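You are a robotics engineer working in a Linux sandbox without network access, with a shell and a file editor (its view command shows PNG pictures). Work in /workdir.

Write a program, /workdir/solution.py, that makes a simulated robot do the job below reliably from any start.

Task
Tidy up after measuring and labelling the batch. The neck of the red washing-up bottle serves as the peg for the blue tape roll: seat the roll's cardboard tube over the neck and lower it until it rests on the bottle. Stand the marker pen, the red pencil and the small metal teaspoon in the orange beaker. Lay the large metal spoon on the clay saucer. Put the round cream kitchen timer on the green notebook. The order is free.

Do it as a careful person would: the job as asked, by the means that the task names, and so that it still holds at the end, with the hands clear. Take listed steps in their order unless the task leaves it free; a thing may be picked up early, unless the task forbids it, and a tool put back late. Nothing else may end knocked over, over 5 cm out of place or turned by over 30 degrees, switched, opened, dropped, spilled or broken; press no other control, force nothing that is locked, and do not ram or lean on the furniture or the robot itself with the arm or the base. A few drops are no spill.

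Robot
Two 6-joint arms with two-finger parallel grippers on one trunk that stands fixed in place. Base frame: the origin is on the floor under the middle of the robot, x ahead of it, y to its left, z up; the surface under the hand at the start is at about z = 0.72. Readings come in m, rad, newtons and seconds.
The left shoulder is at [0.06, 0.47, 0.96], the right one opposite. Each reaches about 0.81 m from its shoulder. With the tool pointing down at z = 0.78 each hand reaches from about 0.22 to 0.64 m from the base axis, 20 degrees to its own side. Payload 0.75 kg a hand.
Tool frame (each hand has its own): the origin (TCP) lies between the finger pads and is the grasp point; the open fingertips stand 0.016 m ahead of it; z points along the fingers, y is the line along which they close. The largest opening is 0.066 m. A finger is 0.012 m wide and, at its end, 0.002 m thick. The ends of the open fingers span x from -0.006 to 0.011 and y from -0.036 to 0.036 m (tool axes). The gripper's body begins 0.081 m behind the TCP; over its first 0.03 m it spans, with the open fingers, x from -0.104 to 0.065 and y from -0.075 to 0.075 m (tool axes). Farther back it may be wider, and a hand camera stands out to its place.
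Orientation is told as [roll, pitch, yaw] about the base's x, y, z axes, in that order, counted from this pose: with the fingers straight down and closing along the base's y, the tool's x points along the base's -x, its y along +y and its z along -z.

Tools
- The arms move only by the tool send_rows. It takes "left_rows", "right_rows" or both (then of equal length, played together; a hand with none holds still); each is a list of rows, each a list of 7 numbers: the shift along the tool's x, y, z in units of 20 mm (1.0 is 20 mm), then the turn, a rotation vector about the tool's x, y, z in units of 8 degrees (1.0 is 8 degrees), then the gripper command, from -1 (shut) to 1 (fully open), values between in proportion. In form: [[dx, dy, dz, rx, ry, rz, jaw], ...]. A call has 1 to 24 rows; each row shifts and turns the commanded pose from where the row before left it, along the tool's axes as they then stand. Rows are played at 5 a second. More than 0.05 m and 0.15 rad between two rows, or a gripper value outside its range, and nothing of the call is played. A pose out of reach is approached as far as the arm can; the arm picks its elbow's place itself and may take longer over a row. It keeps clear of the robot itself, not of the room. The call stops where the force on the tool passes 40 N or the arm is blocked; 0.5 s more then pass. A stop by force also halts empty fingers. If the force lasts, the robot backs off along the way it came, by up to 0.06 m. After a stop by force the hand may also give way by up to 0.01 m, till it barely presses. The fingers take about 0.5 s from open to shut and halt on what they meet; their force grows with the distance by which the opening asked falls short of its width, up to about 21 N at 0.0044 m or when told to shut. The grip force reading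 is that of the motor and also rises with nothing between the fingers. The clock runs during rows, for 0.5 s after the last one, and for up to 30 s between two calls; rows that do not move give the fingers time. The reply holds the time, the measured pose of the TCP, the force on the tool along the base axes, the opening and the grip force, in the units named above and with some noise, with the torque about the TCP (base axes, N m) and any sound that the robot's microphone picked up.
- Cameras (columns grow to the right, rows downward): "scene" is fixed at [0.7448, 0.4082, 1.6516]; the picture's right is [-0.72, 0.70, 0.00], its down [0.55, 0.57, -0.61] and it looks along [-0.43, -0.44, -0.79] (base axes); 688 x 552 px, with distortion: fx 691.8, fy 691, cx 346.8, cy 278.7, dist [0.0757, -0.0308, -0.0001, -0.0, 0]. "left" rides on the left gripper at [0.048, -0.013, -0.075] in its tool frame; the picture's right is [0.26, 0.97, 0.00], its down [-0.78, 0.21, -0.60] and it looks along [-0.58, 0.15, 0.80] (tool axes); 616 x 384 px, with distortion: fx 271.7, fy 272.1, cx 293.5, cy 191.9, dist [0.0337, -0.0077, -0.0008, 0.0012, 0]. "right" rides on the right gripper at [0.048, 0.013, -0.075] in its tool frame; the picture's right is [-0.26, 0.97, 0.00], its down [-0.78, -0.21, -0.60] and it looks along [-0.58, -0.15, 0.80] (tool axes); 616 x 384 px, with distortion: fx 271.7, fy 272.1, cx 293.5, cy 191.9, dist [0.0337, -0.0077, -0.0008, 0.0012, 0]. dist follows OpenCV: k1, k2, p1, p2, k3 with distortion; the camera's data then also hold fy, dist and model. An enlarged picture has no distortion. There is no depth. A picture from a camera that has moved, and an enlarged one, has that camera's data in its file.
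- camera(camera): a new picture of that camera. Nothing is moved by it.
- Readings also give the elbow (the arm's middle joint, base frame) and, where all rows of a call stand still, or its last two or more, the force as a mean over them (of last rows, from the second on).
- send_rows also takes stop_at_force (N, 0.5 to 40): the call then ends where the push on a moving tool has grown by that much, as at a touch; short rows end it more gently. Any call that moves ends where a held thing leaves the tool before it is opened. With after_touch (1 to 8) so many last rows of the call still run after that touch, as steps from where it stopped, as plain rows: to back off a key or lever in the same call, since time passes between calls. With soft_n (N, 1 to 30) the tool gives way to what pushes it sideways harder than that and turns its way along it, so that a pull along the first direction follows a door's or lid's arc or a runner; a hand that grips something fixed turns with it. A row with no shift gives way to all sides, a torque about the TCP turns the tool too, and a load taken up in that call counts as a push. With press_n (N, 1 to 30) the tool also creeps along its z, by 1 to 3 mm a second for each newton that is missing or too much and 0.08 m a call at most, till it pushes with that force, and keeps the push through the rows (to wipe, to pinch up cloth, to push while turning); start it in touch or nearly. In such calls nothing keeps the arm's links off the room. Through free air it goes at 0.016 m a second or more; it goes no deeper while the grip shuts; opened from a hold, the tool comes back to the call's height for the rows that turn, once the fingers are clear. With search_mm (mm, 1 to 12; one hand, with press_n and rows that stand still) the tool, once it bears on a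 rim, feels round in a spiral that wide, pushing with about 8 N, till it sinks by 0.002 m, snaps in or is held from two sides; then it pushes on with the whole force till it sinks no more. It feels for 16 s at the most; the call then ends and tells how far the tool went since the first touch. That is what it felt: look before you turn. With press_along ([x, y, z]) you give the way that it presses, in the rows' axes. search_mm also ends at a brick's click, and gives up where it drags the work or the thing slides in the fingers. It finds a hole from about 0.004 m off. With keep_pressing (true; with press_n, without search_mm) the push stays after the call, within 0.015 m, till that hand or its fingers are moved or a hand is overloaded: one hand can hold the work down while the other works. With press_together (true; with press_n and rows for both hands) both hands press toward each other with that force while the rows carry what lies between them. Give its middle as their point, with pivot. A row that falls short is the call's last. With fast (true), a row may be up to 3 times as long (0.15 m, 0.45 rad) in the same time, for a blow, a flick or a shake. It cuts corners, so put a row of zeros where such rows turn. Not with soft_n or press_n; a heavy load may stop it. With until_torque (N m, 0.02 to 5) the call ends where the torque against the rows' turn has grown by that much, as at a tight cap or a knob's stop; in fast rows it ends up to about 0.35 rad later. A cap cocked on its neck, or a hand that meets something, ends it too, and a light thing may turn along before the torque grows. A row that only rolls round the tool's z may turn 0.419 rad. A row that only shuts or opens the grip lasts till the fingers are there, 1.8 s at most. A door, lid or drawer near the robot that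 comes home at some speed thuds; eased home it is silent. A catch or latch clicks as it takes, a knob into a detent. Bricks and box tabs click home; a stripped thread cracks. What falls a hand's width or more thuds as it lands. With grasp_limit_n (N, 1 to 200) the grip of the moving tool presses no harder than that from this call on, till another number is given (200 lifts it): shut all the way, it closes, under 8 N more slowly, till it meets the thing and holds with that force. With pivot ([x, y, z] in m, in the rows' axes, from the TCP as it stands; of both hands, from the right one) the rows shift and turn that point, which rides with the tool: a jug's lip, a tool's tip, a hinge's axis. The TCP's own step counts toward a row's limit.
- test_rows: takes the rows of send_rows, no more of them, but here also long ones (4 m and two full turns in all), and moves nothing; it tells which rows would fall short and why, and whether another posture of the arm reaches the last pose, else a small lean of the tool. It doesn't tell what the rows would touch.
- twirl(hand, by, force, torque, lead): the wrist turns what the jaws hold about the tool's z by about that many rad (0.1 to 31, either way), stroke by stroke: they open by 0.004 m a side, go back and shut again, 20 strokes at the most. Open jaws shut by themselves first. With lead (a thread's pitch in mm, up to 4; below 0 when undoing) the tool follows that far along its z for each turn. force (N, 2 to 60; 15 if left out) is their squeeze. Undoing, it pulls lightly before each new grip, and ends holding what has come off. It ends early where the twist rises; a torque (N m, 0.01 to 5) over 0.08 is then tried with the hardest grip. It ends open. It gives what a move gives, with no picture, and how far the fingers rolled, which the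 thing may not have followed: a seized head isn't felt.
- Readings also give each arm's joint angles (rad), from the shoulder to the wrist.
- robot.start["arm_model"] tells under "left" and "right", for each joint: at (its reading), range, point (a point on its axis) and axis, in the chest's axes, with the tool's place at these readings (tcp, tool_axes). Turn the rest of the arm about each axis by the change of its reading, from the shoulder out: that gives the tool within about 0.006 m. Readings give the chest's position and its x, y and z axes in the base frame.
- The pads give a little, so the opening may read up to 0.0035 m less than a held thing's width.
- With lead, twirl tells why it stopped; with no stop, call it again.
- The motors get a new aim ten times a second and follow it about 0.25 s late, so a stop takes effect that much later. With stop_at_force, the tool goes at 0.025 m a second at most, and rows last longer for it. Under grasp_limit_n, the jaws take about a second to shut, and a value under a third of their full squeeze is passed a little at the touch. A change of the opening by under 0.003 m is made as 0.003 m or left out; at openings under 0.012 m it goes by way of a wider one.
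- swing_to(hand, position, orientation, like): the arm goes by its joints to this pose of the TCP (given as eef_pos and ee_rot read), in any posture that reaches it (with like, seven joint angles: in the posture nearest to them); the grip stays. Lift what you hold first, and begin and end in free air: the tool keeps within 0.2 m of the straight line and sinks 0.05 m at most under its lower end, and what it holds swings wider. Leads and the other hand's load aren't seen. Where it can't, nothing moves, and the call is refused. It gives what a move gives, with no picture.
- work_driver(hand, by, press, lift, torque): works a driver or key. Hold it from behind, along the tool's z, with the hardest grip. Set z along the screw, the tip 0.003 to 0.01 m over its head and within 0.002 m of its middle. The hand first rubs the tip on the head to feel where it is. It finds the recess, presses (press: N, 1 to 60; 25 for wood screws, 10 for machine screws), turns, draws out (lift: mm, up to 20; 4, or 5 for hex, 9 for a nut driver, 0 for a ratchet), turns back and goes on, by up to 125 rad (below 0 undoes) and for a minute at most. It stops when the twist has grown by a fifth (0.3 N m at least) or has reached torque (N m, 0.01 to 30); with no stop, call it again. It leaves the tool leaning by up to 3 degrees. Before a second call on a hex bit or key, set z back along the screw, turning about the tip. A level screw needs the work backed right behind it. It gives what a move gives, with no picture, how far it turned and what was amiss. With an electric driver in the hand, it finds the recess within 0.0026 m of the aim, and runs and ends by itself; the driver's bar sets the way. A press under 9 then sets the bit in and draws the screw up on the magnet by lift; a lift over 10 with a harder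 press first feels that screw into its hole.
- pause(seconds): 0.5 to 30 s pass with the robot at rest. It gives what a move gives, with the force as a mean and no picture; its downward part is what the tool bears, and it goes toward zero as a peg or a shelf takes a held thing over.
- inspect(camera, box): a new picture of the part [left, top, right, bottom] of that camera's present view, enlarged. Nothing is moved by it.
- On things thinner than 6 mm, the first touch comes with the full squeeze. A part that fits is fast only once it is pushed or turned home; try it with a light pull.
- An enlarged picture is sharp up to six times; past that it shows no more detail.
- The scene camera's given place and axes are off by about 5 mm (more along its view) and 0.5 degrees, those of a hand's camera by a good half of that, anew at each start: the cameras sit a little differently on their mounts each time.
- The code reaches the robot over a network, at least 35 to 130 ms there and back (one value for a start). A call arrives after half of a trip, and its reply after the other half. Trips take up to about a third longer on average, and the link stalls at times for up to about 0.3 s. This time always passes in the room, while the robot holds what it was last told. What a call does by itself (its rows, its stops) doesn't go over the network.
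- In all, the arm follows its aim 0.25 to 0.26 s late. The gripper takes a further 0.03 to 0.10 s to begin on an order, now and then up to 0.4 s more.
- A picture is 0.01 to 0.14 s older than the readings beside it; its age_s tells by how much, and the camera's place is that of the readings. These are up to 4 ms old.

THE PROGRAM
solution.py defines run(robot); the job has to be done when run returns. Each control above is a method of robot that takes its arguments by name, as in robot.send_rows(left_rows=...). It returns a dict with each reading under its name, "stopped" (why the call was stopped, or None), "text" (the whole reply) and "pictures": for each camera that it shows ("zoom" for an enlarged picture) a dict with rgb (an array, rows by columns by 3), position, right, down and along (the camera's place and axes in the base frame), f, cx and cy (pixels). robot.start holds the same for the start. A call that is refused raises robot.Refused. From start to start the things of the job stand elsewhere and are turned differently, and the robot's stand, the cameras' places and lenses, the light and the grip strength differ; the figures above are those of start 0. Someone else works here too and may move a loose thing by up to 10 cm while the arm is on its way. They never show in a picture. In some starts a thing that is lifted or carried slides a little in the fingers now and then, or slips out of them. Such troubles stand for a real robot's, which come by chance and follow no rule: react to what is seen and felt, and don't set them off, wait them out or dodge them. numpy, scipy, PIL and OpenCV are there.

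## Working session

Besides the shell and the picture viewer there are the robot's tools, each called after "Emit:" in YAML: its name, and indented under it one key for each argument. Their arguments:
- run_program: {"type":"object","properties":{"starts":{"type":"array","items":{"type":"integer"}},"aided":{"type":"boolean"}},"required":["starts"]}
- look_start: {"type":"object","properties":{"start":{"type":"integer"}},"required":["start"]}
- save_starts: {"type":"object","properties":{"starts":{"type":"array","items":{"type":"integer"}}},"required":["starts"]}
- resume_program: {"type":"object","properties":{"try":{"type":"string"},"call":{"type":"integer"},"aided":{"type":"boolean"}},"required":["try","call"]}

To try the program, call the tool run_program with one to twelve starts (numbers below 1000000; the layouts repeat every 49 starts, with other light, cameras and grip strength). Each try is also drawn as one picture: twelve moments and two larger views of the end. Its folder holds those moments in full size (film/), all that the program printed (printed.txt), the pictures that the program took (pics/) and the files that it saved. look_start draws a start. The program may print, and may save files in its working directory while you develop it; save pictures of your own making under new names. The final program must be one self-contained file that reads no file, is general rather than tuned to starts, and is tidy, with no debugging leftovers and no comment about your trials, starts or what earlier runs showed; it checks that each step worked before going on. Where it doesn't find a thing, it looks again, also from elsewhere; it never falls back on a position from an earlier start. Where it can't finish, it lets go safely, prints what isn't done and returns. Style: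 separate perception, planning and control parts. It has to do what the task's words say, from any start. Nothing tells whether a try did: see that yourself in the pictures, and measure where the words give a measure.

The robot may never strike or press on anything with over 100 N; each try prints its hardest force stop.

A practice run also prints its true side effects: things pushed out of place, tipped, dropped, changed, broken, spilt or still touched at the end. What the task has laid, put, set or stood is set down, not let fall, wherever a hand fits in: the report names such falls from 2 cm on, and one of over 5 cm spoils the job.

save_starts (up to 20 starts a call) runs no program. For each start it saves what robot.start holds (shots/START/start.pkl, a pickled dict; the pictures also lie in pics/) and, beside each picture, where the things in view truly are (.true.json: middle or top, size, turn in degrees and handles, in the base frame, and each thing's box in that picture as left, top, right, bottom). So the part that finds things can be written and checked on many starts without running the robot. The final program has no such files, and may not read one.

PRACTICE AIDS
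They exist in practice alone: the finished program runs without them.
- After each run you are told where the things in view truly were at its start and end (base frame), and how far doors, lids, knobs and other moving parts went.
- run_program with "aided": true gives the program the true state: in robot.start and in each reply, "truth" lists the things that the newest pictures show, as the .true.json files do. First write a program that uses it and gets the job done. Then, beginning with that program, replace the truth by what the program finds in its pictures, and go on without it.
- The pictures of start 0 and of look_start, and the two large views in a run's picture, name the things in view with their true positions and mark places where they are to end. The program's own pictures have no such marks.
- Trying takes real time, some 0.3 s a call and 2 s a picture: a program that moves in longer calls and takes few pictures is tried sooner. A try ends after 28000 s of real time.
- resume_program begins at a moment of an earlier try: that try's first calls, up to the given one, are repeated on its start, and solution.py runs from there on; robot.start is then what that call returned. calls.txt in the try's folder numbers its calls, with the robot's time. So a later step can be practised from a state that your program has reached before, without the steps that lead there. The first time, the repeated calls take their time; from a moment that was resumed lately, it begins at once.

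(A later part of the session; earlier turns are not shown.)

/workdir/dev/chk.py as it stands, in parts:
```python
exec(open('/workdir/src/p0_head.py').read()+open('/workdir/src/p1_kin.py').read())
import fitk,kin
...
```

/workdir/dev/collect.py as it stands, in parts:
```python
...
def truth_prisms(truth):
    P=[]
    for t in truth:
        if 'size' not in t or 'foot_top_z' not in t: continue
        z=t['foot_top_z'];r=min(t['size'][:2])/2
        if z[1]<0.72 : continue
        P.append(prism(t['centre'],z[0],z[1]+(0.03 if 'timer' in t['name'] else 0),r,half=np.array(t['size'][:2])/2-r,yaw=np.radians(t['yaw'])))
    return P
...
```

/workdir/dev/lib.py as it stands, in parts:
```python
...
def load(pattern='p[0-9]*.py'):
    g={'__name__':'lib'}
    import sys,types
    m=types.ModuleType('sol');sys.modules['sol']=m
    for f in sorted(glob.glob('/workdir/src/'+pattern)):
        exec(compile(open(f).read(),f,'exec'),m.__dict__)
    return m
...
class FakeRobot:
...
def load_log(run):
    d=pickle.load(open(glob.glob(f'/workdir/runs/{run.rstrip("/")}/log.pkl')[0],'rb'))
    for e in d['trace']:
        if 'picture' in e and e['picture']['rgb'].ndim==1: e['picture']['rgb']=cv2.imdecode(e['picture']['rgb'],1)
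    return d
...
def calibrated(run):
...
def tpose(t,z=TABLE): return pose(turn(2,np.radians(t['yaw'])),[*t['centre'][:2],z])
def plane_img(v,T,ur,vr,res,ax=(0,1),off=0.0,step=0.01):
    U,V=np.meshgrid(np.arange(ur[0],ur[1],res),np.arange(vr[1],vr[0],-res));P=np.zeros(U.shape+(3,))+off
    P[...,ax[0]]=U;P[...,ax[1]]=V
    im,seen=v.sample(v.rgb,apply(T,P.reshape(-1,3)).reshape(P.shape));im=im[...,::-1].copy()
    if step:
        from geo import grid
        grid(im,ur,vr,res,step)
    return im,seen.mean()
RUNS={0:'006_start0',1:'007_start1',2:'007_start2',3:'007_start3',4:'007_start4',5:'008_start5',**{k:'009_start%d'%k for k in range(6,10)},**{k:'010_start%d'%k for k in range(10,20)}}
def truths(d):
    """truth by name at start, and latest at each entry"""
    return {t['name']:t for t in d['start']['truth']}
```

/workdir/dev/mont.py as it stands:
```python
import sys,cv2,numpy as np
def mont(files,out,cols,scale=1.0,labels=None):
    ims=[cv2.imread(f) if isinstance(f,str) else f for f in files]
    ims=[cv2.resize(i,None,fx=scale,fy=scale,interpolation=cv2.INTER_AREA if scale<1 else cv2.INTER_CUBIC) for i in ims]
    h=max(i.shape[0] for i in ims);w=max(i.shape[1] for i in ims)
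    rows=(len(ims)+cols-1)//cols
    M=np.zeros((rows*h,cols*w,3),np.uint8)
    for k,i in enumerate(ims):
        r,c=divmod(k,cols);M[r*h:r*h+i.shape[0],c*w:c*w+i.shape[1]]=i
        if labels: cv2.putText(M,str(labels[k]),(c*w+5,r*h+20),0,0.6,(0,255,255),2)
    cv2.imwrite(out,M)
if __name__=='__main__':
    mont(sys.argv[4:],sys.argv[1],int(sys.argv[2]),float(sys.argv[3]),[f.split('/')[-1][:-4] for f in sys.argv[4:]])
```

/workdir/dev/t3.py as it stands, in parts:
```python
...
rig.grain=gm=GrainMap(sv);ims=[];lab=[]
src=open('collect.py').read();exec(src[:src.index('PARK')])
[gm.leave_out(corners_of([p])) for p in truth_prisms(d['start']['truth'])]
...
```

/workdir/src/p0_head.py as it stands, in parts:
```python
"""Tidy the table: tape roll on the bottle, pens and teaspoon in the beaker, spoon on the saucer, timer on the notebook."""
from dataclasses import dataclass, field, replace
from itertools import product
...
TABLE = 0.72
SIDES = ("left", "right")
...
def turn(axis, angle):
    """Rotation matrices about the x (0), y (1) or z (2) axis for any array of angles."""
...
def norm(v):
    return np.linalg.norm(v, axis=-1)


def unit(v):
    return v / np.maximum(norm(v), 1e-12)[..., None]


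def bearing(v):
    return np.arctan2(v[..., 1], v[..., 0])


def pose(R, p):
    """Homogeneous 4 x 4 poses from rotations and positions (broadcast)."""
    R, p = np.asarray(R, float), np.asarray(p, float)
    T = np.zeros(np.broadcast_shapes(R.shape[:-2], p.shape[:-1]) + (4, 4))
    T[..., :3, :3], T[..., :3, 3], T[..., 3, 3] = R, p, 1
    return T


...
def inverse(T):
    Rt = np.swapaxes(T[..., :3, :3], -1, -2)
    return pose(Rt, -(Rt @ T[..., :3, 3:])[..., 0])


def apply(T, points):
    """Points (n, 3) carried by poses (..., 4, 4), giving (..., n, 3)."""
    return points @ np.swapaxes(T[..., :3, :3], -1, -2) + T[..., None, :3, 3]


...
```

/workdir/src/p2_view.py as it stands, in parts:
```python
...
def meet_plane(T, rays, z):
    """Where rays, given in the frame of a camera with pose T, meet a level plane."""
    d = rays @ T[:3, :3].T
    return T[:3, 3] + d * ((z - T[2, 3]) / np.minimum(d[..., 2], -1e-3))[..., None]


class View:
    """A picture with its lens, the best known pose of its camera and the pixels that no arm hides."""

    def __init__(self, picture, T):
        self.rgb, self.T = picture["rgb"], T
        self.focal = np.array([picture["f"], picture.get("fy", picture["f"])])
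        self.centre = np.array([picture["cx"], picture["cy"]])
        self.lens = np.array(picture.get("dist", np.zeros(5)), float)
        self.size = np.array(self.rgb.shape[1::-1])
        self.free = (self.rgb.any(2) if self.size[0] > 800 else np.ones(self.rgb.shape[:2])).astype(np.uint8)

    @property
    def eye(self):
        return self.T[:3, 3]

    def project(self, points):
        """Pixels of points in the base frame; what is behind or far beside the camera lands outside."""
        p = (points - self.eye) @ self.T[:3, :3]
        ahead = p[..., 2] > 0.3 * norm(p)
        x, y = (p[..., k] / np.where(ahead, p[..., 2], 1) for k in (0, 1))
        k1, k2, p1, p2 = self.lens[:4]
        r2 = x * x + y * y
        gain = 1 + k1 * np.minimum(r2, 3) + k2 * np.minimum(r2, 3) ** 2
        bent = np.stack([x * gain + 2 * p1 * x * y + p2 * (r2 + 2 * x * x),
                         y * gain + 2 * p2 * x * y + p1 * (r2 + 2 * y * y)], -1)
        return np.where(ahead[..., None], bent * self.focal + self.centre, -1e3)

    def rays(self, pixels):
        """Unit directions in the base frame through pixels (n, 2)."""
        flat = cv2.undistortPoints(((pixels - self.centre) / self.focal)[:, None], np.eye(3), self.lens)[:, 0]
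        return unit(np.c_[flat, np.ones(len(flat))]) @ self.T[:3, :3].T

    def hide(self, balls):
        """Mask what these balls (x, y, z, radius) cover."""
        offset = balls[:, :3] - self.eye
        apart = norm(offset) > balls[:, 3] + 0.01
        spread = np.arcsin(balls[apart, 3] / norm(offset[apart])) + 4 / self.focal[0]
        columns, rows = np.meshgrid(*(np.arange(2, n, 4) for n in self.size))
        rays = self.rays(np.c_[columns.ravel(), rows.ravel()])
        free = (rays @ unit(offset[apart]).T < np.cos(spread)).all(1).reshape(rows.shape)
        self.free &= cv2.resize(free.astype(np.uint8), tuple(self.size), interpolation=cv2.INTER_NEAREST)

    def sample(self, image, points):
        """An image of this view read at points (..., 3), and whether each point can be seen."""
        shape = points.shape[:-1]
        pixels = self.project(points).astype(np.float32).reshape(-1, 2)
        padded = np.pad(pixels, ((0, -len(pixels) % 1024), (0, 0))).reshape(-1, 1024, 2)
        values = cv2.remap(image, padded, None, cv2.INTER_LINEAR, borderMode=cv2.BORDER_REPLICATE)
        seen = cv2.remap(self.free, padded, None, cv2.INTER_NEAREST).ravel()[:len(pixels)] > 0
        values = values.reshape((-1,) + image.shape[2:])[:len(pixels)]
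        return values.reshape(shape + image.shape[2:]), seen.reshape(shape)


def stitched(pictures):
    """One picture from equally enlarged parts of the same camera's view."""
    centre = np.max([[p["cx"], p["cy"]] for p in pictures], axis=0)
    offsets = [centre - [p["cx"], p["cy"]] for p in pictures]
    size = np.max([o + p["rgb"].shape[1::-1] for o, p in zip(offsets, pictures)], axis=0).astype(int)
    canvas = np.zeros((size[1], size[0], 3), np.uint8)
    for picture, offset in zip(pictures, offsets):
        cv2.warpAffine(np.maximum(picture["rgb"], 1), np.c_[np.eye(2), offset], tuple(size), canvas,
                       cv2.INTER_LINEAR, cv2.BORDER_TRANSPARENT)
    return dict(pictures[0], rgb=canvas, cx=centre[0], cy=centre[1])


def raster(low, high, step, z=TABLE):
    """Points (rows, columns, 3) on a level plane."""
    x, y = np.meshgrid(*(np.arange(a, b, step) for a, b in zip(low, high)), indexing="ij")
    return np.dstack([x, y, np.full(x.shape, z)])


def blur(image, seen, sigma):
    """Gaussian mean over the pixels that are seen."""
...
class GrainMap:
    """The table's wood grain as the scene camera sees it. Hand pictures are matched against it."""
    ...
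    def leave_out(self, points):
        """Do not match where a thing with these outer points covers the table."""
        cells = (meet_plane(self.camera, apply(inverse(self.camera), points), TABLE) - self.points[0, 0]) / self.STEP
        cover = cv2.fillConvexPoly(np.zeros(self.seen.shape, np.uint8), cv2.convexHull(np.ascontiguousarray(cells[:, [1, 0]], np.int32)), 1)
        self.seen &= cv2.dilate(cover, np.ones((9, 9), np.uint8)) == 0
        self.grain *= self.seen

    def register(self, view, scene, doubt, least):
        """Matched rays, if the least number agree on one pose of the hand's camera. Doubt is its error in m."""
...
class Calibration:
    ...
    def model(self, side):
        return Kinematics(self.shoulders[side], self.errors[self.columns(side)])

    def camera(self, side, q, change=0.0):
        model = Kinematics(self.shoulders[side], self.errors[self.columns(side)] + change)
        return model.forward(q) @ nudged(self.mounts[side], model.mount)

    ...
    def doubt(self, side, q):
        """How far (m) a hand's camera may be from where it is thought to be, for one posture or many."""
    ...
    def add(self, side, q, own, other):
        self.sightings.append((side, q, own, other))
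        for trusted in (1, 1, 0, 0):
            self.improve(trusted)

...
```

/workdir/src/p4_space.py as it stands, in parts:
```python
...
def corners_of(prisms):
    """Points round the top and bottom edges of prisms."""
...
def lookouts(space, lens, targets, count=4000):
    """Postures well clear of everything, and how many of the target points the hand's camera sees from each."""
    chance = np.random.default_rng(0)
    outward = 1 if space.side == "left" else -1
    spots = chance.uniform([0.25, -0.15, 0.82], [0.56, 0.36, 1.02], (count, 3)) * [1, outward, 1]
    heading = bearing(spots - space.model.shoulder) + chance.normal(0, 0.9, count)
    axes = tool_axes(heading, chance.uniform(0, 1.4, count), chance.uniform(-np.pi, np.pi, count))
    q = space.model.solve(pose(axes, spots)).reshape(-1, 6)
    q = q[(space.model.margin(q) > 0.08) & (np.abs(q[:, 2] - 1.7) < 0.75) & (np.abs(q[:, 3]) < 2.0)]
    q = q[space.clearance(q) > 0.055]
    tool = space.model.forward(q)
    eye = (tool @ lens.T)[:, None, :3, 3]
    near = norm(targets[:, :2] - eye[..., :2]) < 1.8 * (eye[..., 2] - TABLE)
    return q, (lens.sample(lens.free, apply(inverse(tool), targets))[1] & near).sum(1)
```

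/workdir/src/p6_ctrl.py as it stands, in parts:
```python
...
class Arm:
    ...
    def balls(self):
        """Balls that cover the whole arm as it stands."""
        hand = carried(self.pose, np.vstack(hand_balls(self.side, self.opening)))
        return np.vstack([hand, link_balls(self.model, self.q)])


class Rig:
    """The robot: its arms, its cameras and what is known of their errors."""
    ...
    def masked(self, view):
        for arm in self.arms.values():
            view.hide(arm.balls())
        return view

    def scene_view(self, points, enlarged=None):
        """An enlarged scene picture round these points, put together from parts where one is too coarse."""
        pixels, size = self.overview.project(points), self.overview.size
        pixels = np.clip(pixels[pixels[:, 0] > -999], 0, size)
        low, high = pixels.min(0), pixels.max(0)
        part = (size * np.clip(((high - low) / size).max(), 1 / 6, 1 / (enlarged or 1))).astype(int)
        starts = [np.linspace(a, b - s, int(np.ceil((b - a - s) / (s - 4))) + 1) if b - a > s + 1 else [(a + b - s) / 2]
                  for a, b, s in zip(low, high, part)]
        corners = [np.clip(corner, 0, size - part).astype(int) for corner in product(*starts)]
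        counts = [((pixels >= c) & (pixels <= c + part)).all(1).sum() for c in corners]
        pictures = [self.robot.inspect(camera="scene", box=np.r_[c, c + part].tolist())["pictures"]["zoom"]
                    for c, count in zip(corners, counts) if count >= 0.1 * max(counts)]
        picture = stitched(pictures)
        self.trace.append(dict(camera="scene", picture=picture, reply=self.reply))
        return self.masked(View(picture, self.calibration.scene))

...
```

View /workdir/dev/m.png

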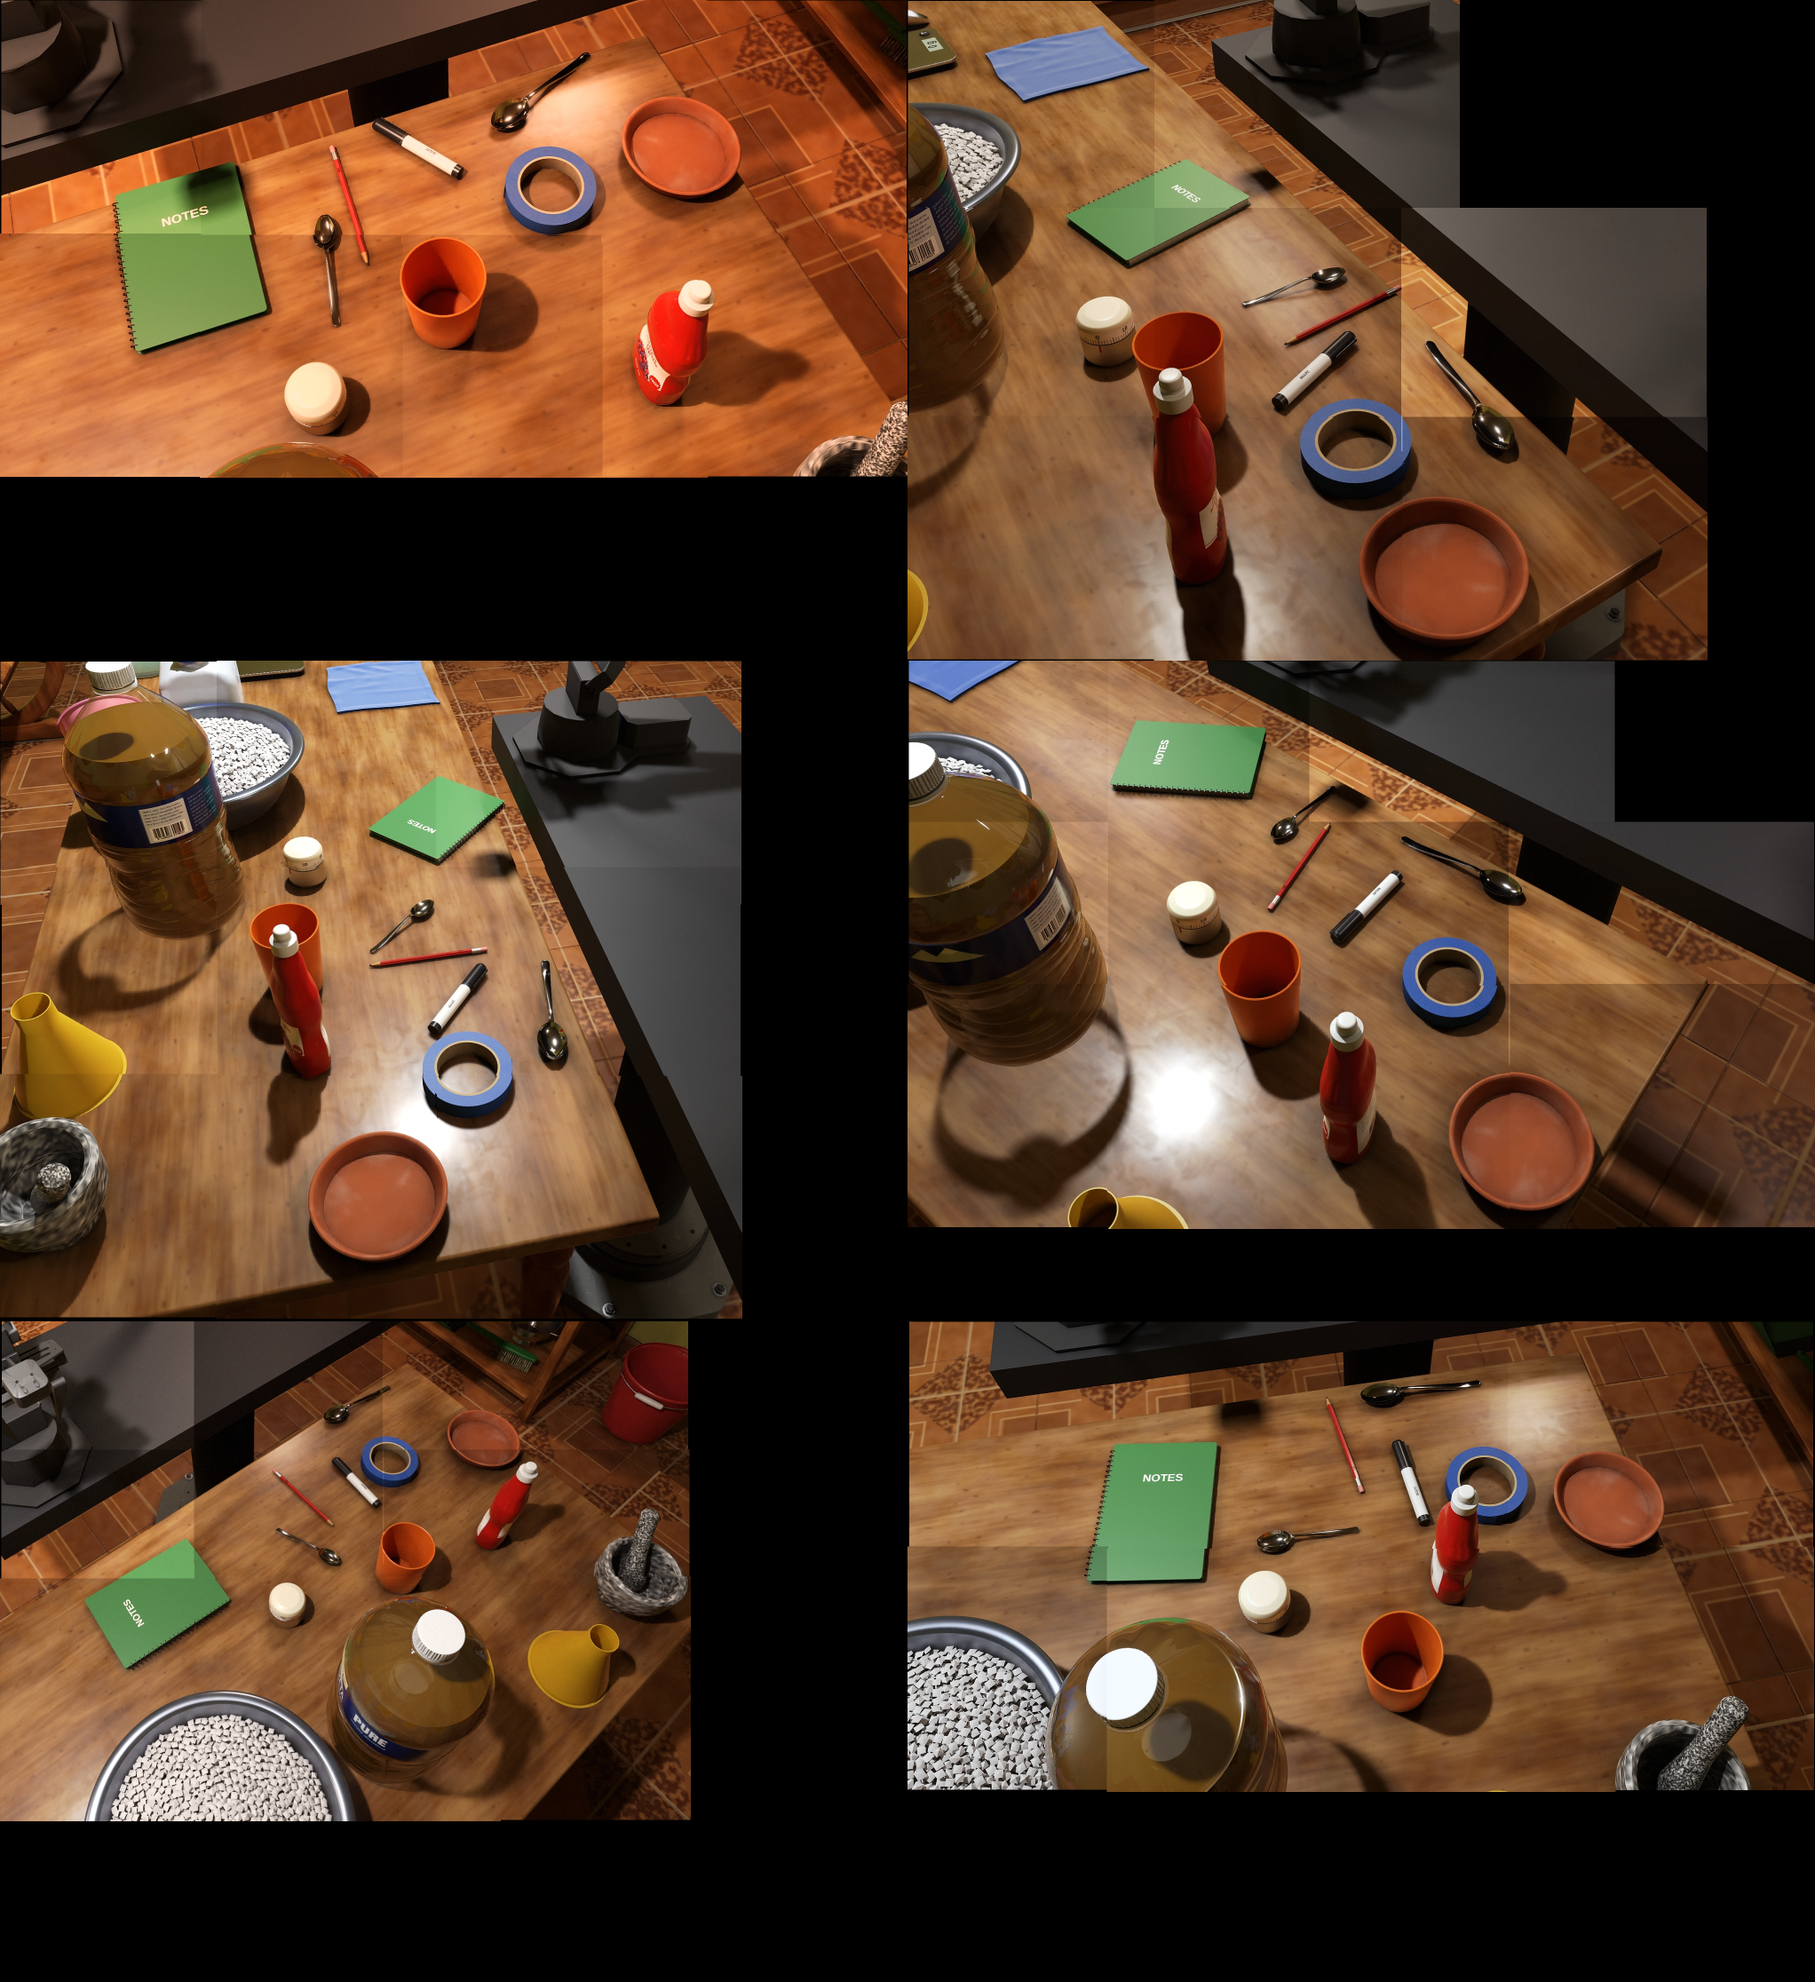

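```bash
cd /workdir/runs/010_start18 && ls pics | head -20 | tr '\n' ' '; grep inspect calls.txt | head -8; for f in $(ls pics/*zoom*.json | head -7); do python -c "
import json,sys;d=json.load(open('$f'));print({k:v for k,v in d.items() if k not in ('dist',)})"; done | cut -c1-420
```

```text
000_left.json 000_left.png 000_right.json 000_right.png 000_scene.json 000_scene.png 007_zoom.json 007_zoom.png 008_zoom.json 008_zoom.png 009_zoom.json 009_zoom.png 010_zoom.json 010_zoom.png 011_zoom.json 011_zoom.png 012_zoom.json 012_zoom.png 013_zoom.json 013_zoom.png 5 16.0 s inspect
6 16.2 s inspect
7 16.3 s inspect
8 16.4 s inspect
9 16.6 s inspect
10 16.7 s inspect
11 16.8 s inspect
12 16.9 s inspect
{'position': [0.9236, -0.2172, 1.682], 'right': [0.181, 0.9835, 0.0], 'down': [0.8156, -0.1501, -0.5587], 'along': [-0.5495, 0.1012, -0.8293], 'f': 1755.4, 'cx': 1026.1, 'cy': 243.2, 'age_s': 0.087}
{'position': [0.9236, -0.2172, 1.682], 'right': [0.181, 0.9835, 0.0], 'down': [0.8156, -0.1501, -0.5587], 'along': [-0.5495, 0.1012, -0.8293], 'f': 1770.9, 'cx': 1029.4, 'cy': -263.6, 'age_s': 0.084}
{'position': [0.9236, -0.2172, 1.682], 'right': [0.181, 0.9835, 0.0], 'down': [0.8156, -0.1501, -0.5587], 'along': [-0.5495, 0.1012, -0.8293], 'f': 1749.9, 'cx': 577.8, 'cy': 243.2, 'age_s': 0.09}
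{'position': [0.9236, -0.2172, 1.682], 'right': [0.181, 0.9835, 0.0], 'down': [0.8156, -0.1501, -0.5587], 'along': [-0.5495, 0.1012, -0.8293], 'f': 1777.3, 'cx': 581.3, 'cy': -268.2, 'age_s': 0.077}
{'position': [0.9236, -0.2172, 1.682], 'right': [0.181, 0.9835, 0.0], 'down': [0.8156, -0.1501, -0.5587], 'along': [-0.5495, 0.1012, -0.8293], 'f': 1750.7, 'cx': 126.3, 'cy': 243.3, 'age_s': 0.083}
{'position': [0.9236, -0.2172, 1.682], 'right': [0.181, 0.9835, 0.0], 'down': [0.8156, -0.1501, -0.5587], 'along': [-0.5495, 0.1012, -0.8293], 'f': 1777.3, 'cx': 123.2, 'cy': -268.2, 'age_s': 0.07}
{'position': [0.9236, -0.2172, 1.682], 'right': [0.181, 0.9835, 0.0], 'down': [0.8156, -0.1501, -0.5587], 'along': [-0.5495, 0.1012, -0.8293], 'f': 1754.6, 'cx': -321.7, 'cy': 243.2, 'age_s': 0.066}
```

```bash
cd /workdir && python - <<'EOF'
p='src/p2_view.py';s=open(p).read()
a=s.index('def stitched(');b=s.index('def raster(')
s=s[:a]+'''def stitched(pictures):
    """One picture from overlapping enlarged parts of a camera's view, brought to one scale and one exposure."""
    focal = pictures[0]["f"]
    scales = [focal / p["f"] for p in pictures]
    centres = [np.multiply([p["cx"], p["cy"]], s) for p, s in zip(pictures, scales)]
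    centre = np.max(centres, axis=0)
    size = np.max([centre - c + np.multiply(p["rgb"].shape[1::-1], s) for p, c, s in zip(pictures, centres, scales)], 0)
    canvas = np.zeros((int(size[1]), int(size[0]), 3), np.float32)
    for picture, own_centre, scale in zip(pictures, centres, scales):
        part = cv2.warpAffine(np.maximum(picture["rgb"], 1), np.c_[np.eye(2) * scale, centre - own_centre],
                              canvas.shape[1::-1], np.zeros(canvas.shape, np.uint8), cv2.INTER_LINEAR, cv2.BORDER_TRANSPARENT)
        covered = part[..., 0] > 0
        shared = covered & (canvas[..., 0] > 0)
        gain = canvas[shared].mean(0) / part[shared].mean(0) if shared.sum() > 500 else 1.0
        canvas[covered] = part[covered] * gain
    return dict(pictures[0], rgb=canvas, cx=centre[0], cy=centre[1])


'''+s[b:]
s=s.replace('''self.free = (self.rgb.any(2) if self.size[0] > 800 else np.ones(self.rgb.shape[:2])).astype(np.uint8)''','''self.free = np.ones(self.rgb.shape[:2], np.uint8) if "dist" in picture else np.uint8(self.rgb[..., 0] > 0)''')
open(p,'w').write(s)
p='src/p6_ctrl.py';s=open(p).read()
s=s.replace("/ (s - 4))) + 1)","/ (s - 8))) + 1)")
open(p,'w').write(s)
EOF
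cd dev && cat > mkdata.py <<'EOF'
from lib import *
import sys,json,os
src=open('collect.py').read();exec(src[:src.index('PARK')])
os.makedirs('data',exist_ok=True)
def jpg(p): return dict(p,rgb=cv2.imencode('.jpg',np.clip(p['rgb'],0,255).astype(np.uint8),[cv2.IMWRITE_JPEG_QUALITY,98,cv2.IMWRITE_JPEG_SAMPLING_FACTOR,cv2.IMWRITE_JPEG_SAMPLING_FACTOR_444])[1])
for k in map(int,sys.argv[1:]):
    run=RUNS[k];d=load_log(run);rig=Rig(FakeRobot(d['start']));cal=rig.calibration
    tiles=[];last=None
    for f in sorted(glob.glob(f'../runs/{run}/pics/*_zoom.json')):
        n=int(os.path.basename(f)[:3])
        if last is not None and n!=last+1: break
        last=n;tiles.append(dict(json.load(open(f)),rgb=cv2.imread(f[:-4]+'png')[...,::-1].copy()))
    pic=stitched(tiles);tr=[e for e in d['trace'] if e.get('camera')]
    rig.reply=tr[0]['reply'];sv=rig.masked(View(pic,cal.scene))
    rig.grain=gm=GrainMap(sv);[gm.leave_out(corners_of([p])) for p in truth_prisms(d['start']['truth'])]
    first=[i for i,e in enumerate(tr) if e['camera'] in SIDES][0];out=[]
    for e in tr[first:]:
        s=e['camera']
        if s not in SIDES: continue
        rig.reply=e['reply'];arm=rig.arms[s];q=arm.q
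        v=rig.masked(View(e['picture'],cal.camera(s,q)));db=cal.doubt(s,q)
        r=gm.register(v,cal.scene,db,55) or gm.register(v,cal.scene,0.01+1.5*db,90)
        if r: cal.add(s,q,*r)
        out.append(bool(r))
        for a in rig.arms.values(): a.model=cal.model(a.side)
    res=[np.sqrt(((meet_plane(cal.camera(s,q),a,TABLE)-meet_plane(cal.scene,b,TABLE))**2).sum(1).mean())*1000 for s,q,a,b in cal.sightings]
    print(k,len(tiles),''.join('.' if o else 'X' for o in out),np.percentile(res,[50,90,100]).round(1),(cal.errors[:6]*1000).round(0),flush=True)
    gain=min(1,255/np.percentile(pic['rgb'],99.9));pic['rgb']=np.where(pic['rgb']>0,np.maximum(pic['rgb']*gain,3),0)
    trace=[dict(camera='scene',picture=jpg(pic),reply=tr[0]['reply'])]+[dict(e,picture=jpg(e['picture'])) for e in tr[first:]]
    pickle.dump(dict(start=d['start'],trace=trace,errors=cal.errors,sightings=cal.sightings),open(f'data/{k}.pkl','wb'))
EOF
sed -i "s#    d=pickle.load(open(glob.glob(f'/workdir/runs/{run.rstrip(\"/\")}/log.pkl')\[0\],'rb'))#    d=pickle.load(open(f'/workdir/dev/data/{run}.pkl' if isinstance(run,int) else '/workdir/runs/%s/log.pkl'%run,'rb'))#" lib.py; grep -n "pickle.load" lib.py
export OMP_NUM_THREADS=1 OPENBLAS_NUM_THREADS=1; (python mkdata.py 0 1 2 3 4 5 6 7 8 9 > o1.txt 2>&1 & python mkdata.py 10 11 12 13 14 15 16 17 18 19 > o2.txt 2>&1; wait); cat o1.txt o2.txt
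```

```text
16:    d=pickle.load(open(f'/workdir/dev/data/{run}.pkl' if isinstance(run,int) else '/workdir/runs/%s/log.pkl'%run,'rb'))
0 11 ....................................... [0.9 1.5 9.3] [ 4. -8.  4.  6.  1.  2.]
1 15 .........X........X............X [0.6 0.9 1.2] [ 2. -3.  1. -3. -6. -3.]
2 8 ............................X.. [0.8 1.2 1.6] [ -1. -10.  -5.  -7.  -4.  -3.]
3 9 .X.....XXX...XX........X...XX.X [0.8 1.2 2.7] [ 4.  5. -0. -6.  5. -0.]
4 9 ..........XX...........X....... [0.6 0.9 1. ] [ 3.  2. -3. -2.  2.  5.]
5 8 ...........X.X................. [0.7 1.2 1.7] [ 3. -8.  4. -1.  5.  3.]
6 8 ........X...............X......X [0.7 1.  1.5] [-5.  5.  6.  5. -5.  3.]
7 8 .........X.X..........XX.....X [0.6 1.  1.8] [-3. -2. -0.  2. -3. -6.]
8 9 ........X................XX...... [0.6 0.8 0.9] [  5. -11. -10.   0.  -4.   0.]
9 8 .........X................... [0.6 0.9 1.2] [ 5. -7. -4.  1.  4. -2.]
10 8 ........................... [0.6 0.9 1.6] [-9. -2. -3.  3.  1. -0.]
11 8 .........XX.............X....... [0.6 0.8 1. ] [-7. -0. -2. -0.  3.  1.]
12 11 ........X..............X.... [0.6 0.9 1.9] [11. -1.  7.  1.  2. -5.]
13 9 ......................XX...... [1.1 1.8 4.5] [ -5.   2. -10.   1.  -1.   1.]
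14 12 ..........X.............X...X..X [0.9 1.6 2.2] [  2. -12.  -4.   6.  -5.  -3.]
15 11 ........................X.... [0.6 0.8 1.1] [-4.  4. -1.  3.  0.  3.]
16 9 ..........................X...X [1.  1.3 1.9] [ 6.  6.  2. -3.  1. -2.]
17 7 X........X..............X...... [0.6 1.  1.6] [  1. -10.  -0.  -7.   2.   1.]
18 8 ..........................X [0.7 1.1 1.5] [ 2. -1.  1.  0.  2. -1.]
19 6 ............................... [0.7 1.  1.3] [-5.  2.  3. -1.  5. -2.]
```

```bash
cd /workdir && python - <<'EOF'
p='src/p2_view.py';s=open(p).read()
a=s.index('class View:');b=s.index('def stitched(')
s=s[:a]+'''class View:
    """A picture with its lens, the best known pose of its camera and how far out each pixel sees."""

    def __init__(self, picture, T):
        self.rgb, self.T = picture["rgb"], T
        self.focal = np.array([picture["f"], picture.get("fy", picture["f"])])
        self.centre = np.array([picture["cx"], picture["cy"]])
        self.lens = np.array(picture.get("dist", np.zeros(5)), float)
        self.size = np.array(self.rgb.shape[1::-1])
        self.tones = cv2.GaussianBlur(np.log(self.rgb.astype(np.float32) + 12), (0, 0), 0.7)
        self.range = np.where((self.rgb[..., 0] > 0) | ("dist" in picture), 9, 0).astype(np.float32)

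    @property
    def eye(self):
        return self.T[:3, 3]

    def project(self, points):
        """Pixels of points in the base frame; what is behind or far beside the camera lands outside."""
        x, y, z = np.float32(self.T[:3, :3].T) @ (np.float32(points).reshape(-1, 3) - np.float32(self.eye)).T
        ahead = z > 0.3 * np.sqrt(x * x + y * y)
        z[~ahead] = 1
        x, y = x / z, y / z
        if self.lens.any():
            k1, k2, p1, p2 = self.lens[:4].tolist()
            r2 = np.minimum(x * x + y * y, 3)
            gain = 1 + r2 * (k1 + k2 * r2) + 2 * p1 * y + 2 * p2 * x
            x, y = x * gain + p2 * r2, y * gain + p1 * r2
        pixels = np.stack([v * float(f) + float(c) for v, f, c in zip((x, y), self.focal, self.centre)], -1)
        pixels[~ahead] = -1e3
        return pixels.reshape(points.shape[:-1] + (2,))

    def rays(self, pixels):
        """Unit directions in the base frame through pixels (n, 2)."""
        flat = cv2.undistortPoints(((pixels - self.centre) / self.focal)[:, None], np.eye(3), self.lens)[:, 0]
        return unit(np.c_[flat, np.ones(len(flat))]) @ self.T[:3, :3].T

    def hide(self, balls):
        """Mask what these balls (x, y, z, radius) cover."""
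        offset = balls[:, :3] - self.eye
        apart = norm(offset) > balls[:, 3] + 0.01
        spread = np.arcsin(balls[apart, 3] / norm(offset[apart])) + 4 / self.focal[0]
        columns, rows = np.meshgrid(*(np.arange(2, n, 4) for n in self.size))
        rays = np.float32(self.rays(np.c_[columns.ravel(), rows.ravel()]))
        free = (rays @ np.float32(unit(offset[apart]).T) < np.float32(np.cos(spread))).all(1).reshape(rows.shape)
        self.range *= cv2.resize(free.astype(np.uint8), tuple(self.size), interpolation=cv2.INTER_NEAREST)

    def blocked_by(self, solids):
        """This view without what lies in or behind some solids, each given by its outer points."""
        view = copy(self)
        view.range = self.range.copy()
        for points in solids:
            pixels = self.project(points)
            if (pixels[:, 0] > -999).all():
                cover = cv2.fillConvexPoly(np.zeros(self.range.shape, np.uint8), cv2.convexHull(np.int32(pixels)), 1) > 0
                view.range[cover] = np.minimum(view.range[cover], norm(points[:, :2] - self.eye[:2]).min())
        return view

    def sample(self, image, points):
        """An image of this view read at points (..., 3), and whether each point can be seen."""
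        shape = points.shape[:-1]
        pixels = self.project(points).reshape(-1, 2)
        padded = np.pad(pixels, ((0, -len(pixels) % 1024), (0, 0))).reshape(-1, 1024, 2)
        values = cv2.remap(image, padded, None, cv2.INTER_LINEAR, borderMode=cv2.BORDER_REPLICATE)
        limit = cv2.remap(self.range, padded, None, cv2.INTER_NEAREST).ravel()[:len(pixels)].reshape(shape)
        values = values.reshape((-1,) + image.shape[2:])[:len(pixels)]
        out = np.hypot(points[..., 0] - float(self.eye[0]), points[..., 1] - float(self.eye[1]))
        return values.reshape(shape + image.shape[2:]), out < limit

    def sees(self, points):
        return self.sample(self.range, points)[1]


'''+s[b:]
open(p,'w').write(s)
p='src/p0_head.py';s=open(p).read()
s=s.replace("from dataclasses import","from copy import copy\nfrom dataclasses import")
open(p,'w').write(s)
p='src/p4_space.py';s=open(p).read()
s=s.replace("(lens.sample(lens.free, apply(inverse(tool), targets))[1] & near)","(lens.sees(apply(inverse(tool), targets)) & near)")
open(p,'w').write(s)
EOF
cd dev && cat > t14.py <<'EOF'
from lib import *
# side views of the bottle, rectified on the plane through its axis
ims=[];lab=[]
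for k in range(20):
    d,rig,views=calibrated(k);t=truths(d)['washing-up liquid'];T=tpose(t)
    for v in views[1:]:
        if v.cam=='scene': continue
        e=apply(inverse(T),v.eye[None])[0];az=np.degrees(bearing(e))%180;el=np.degrees(np.arctan2(e[2]-0.16,norm(e[:2])))
        if (min(az,180-az)<10 or abs(az-90)<8) and abs(el)<30 and norm(e[:2])<0.36 and v.sees(apply(T,np.array([[0,0,z] for z in np.linspace(0.1,0.23,8)]))).all():
            F=T@pose(turn(2,bearing(e)+np.pi/2),[0,0,0])
            im,_=plane_img(v,F,(-0.055,0.055),(0,0.24),0.0004,ax=(0,2));ims.append(im);lab.append('%d az%d el%d'%(k,az,el))
print(len(ims));mont(ims[:12],'m.png',6,1,lab)
EOF
python t14.py
```

```text
6
```

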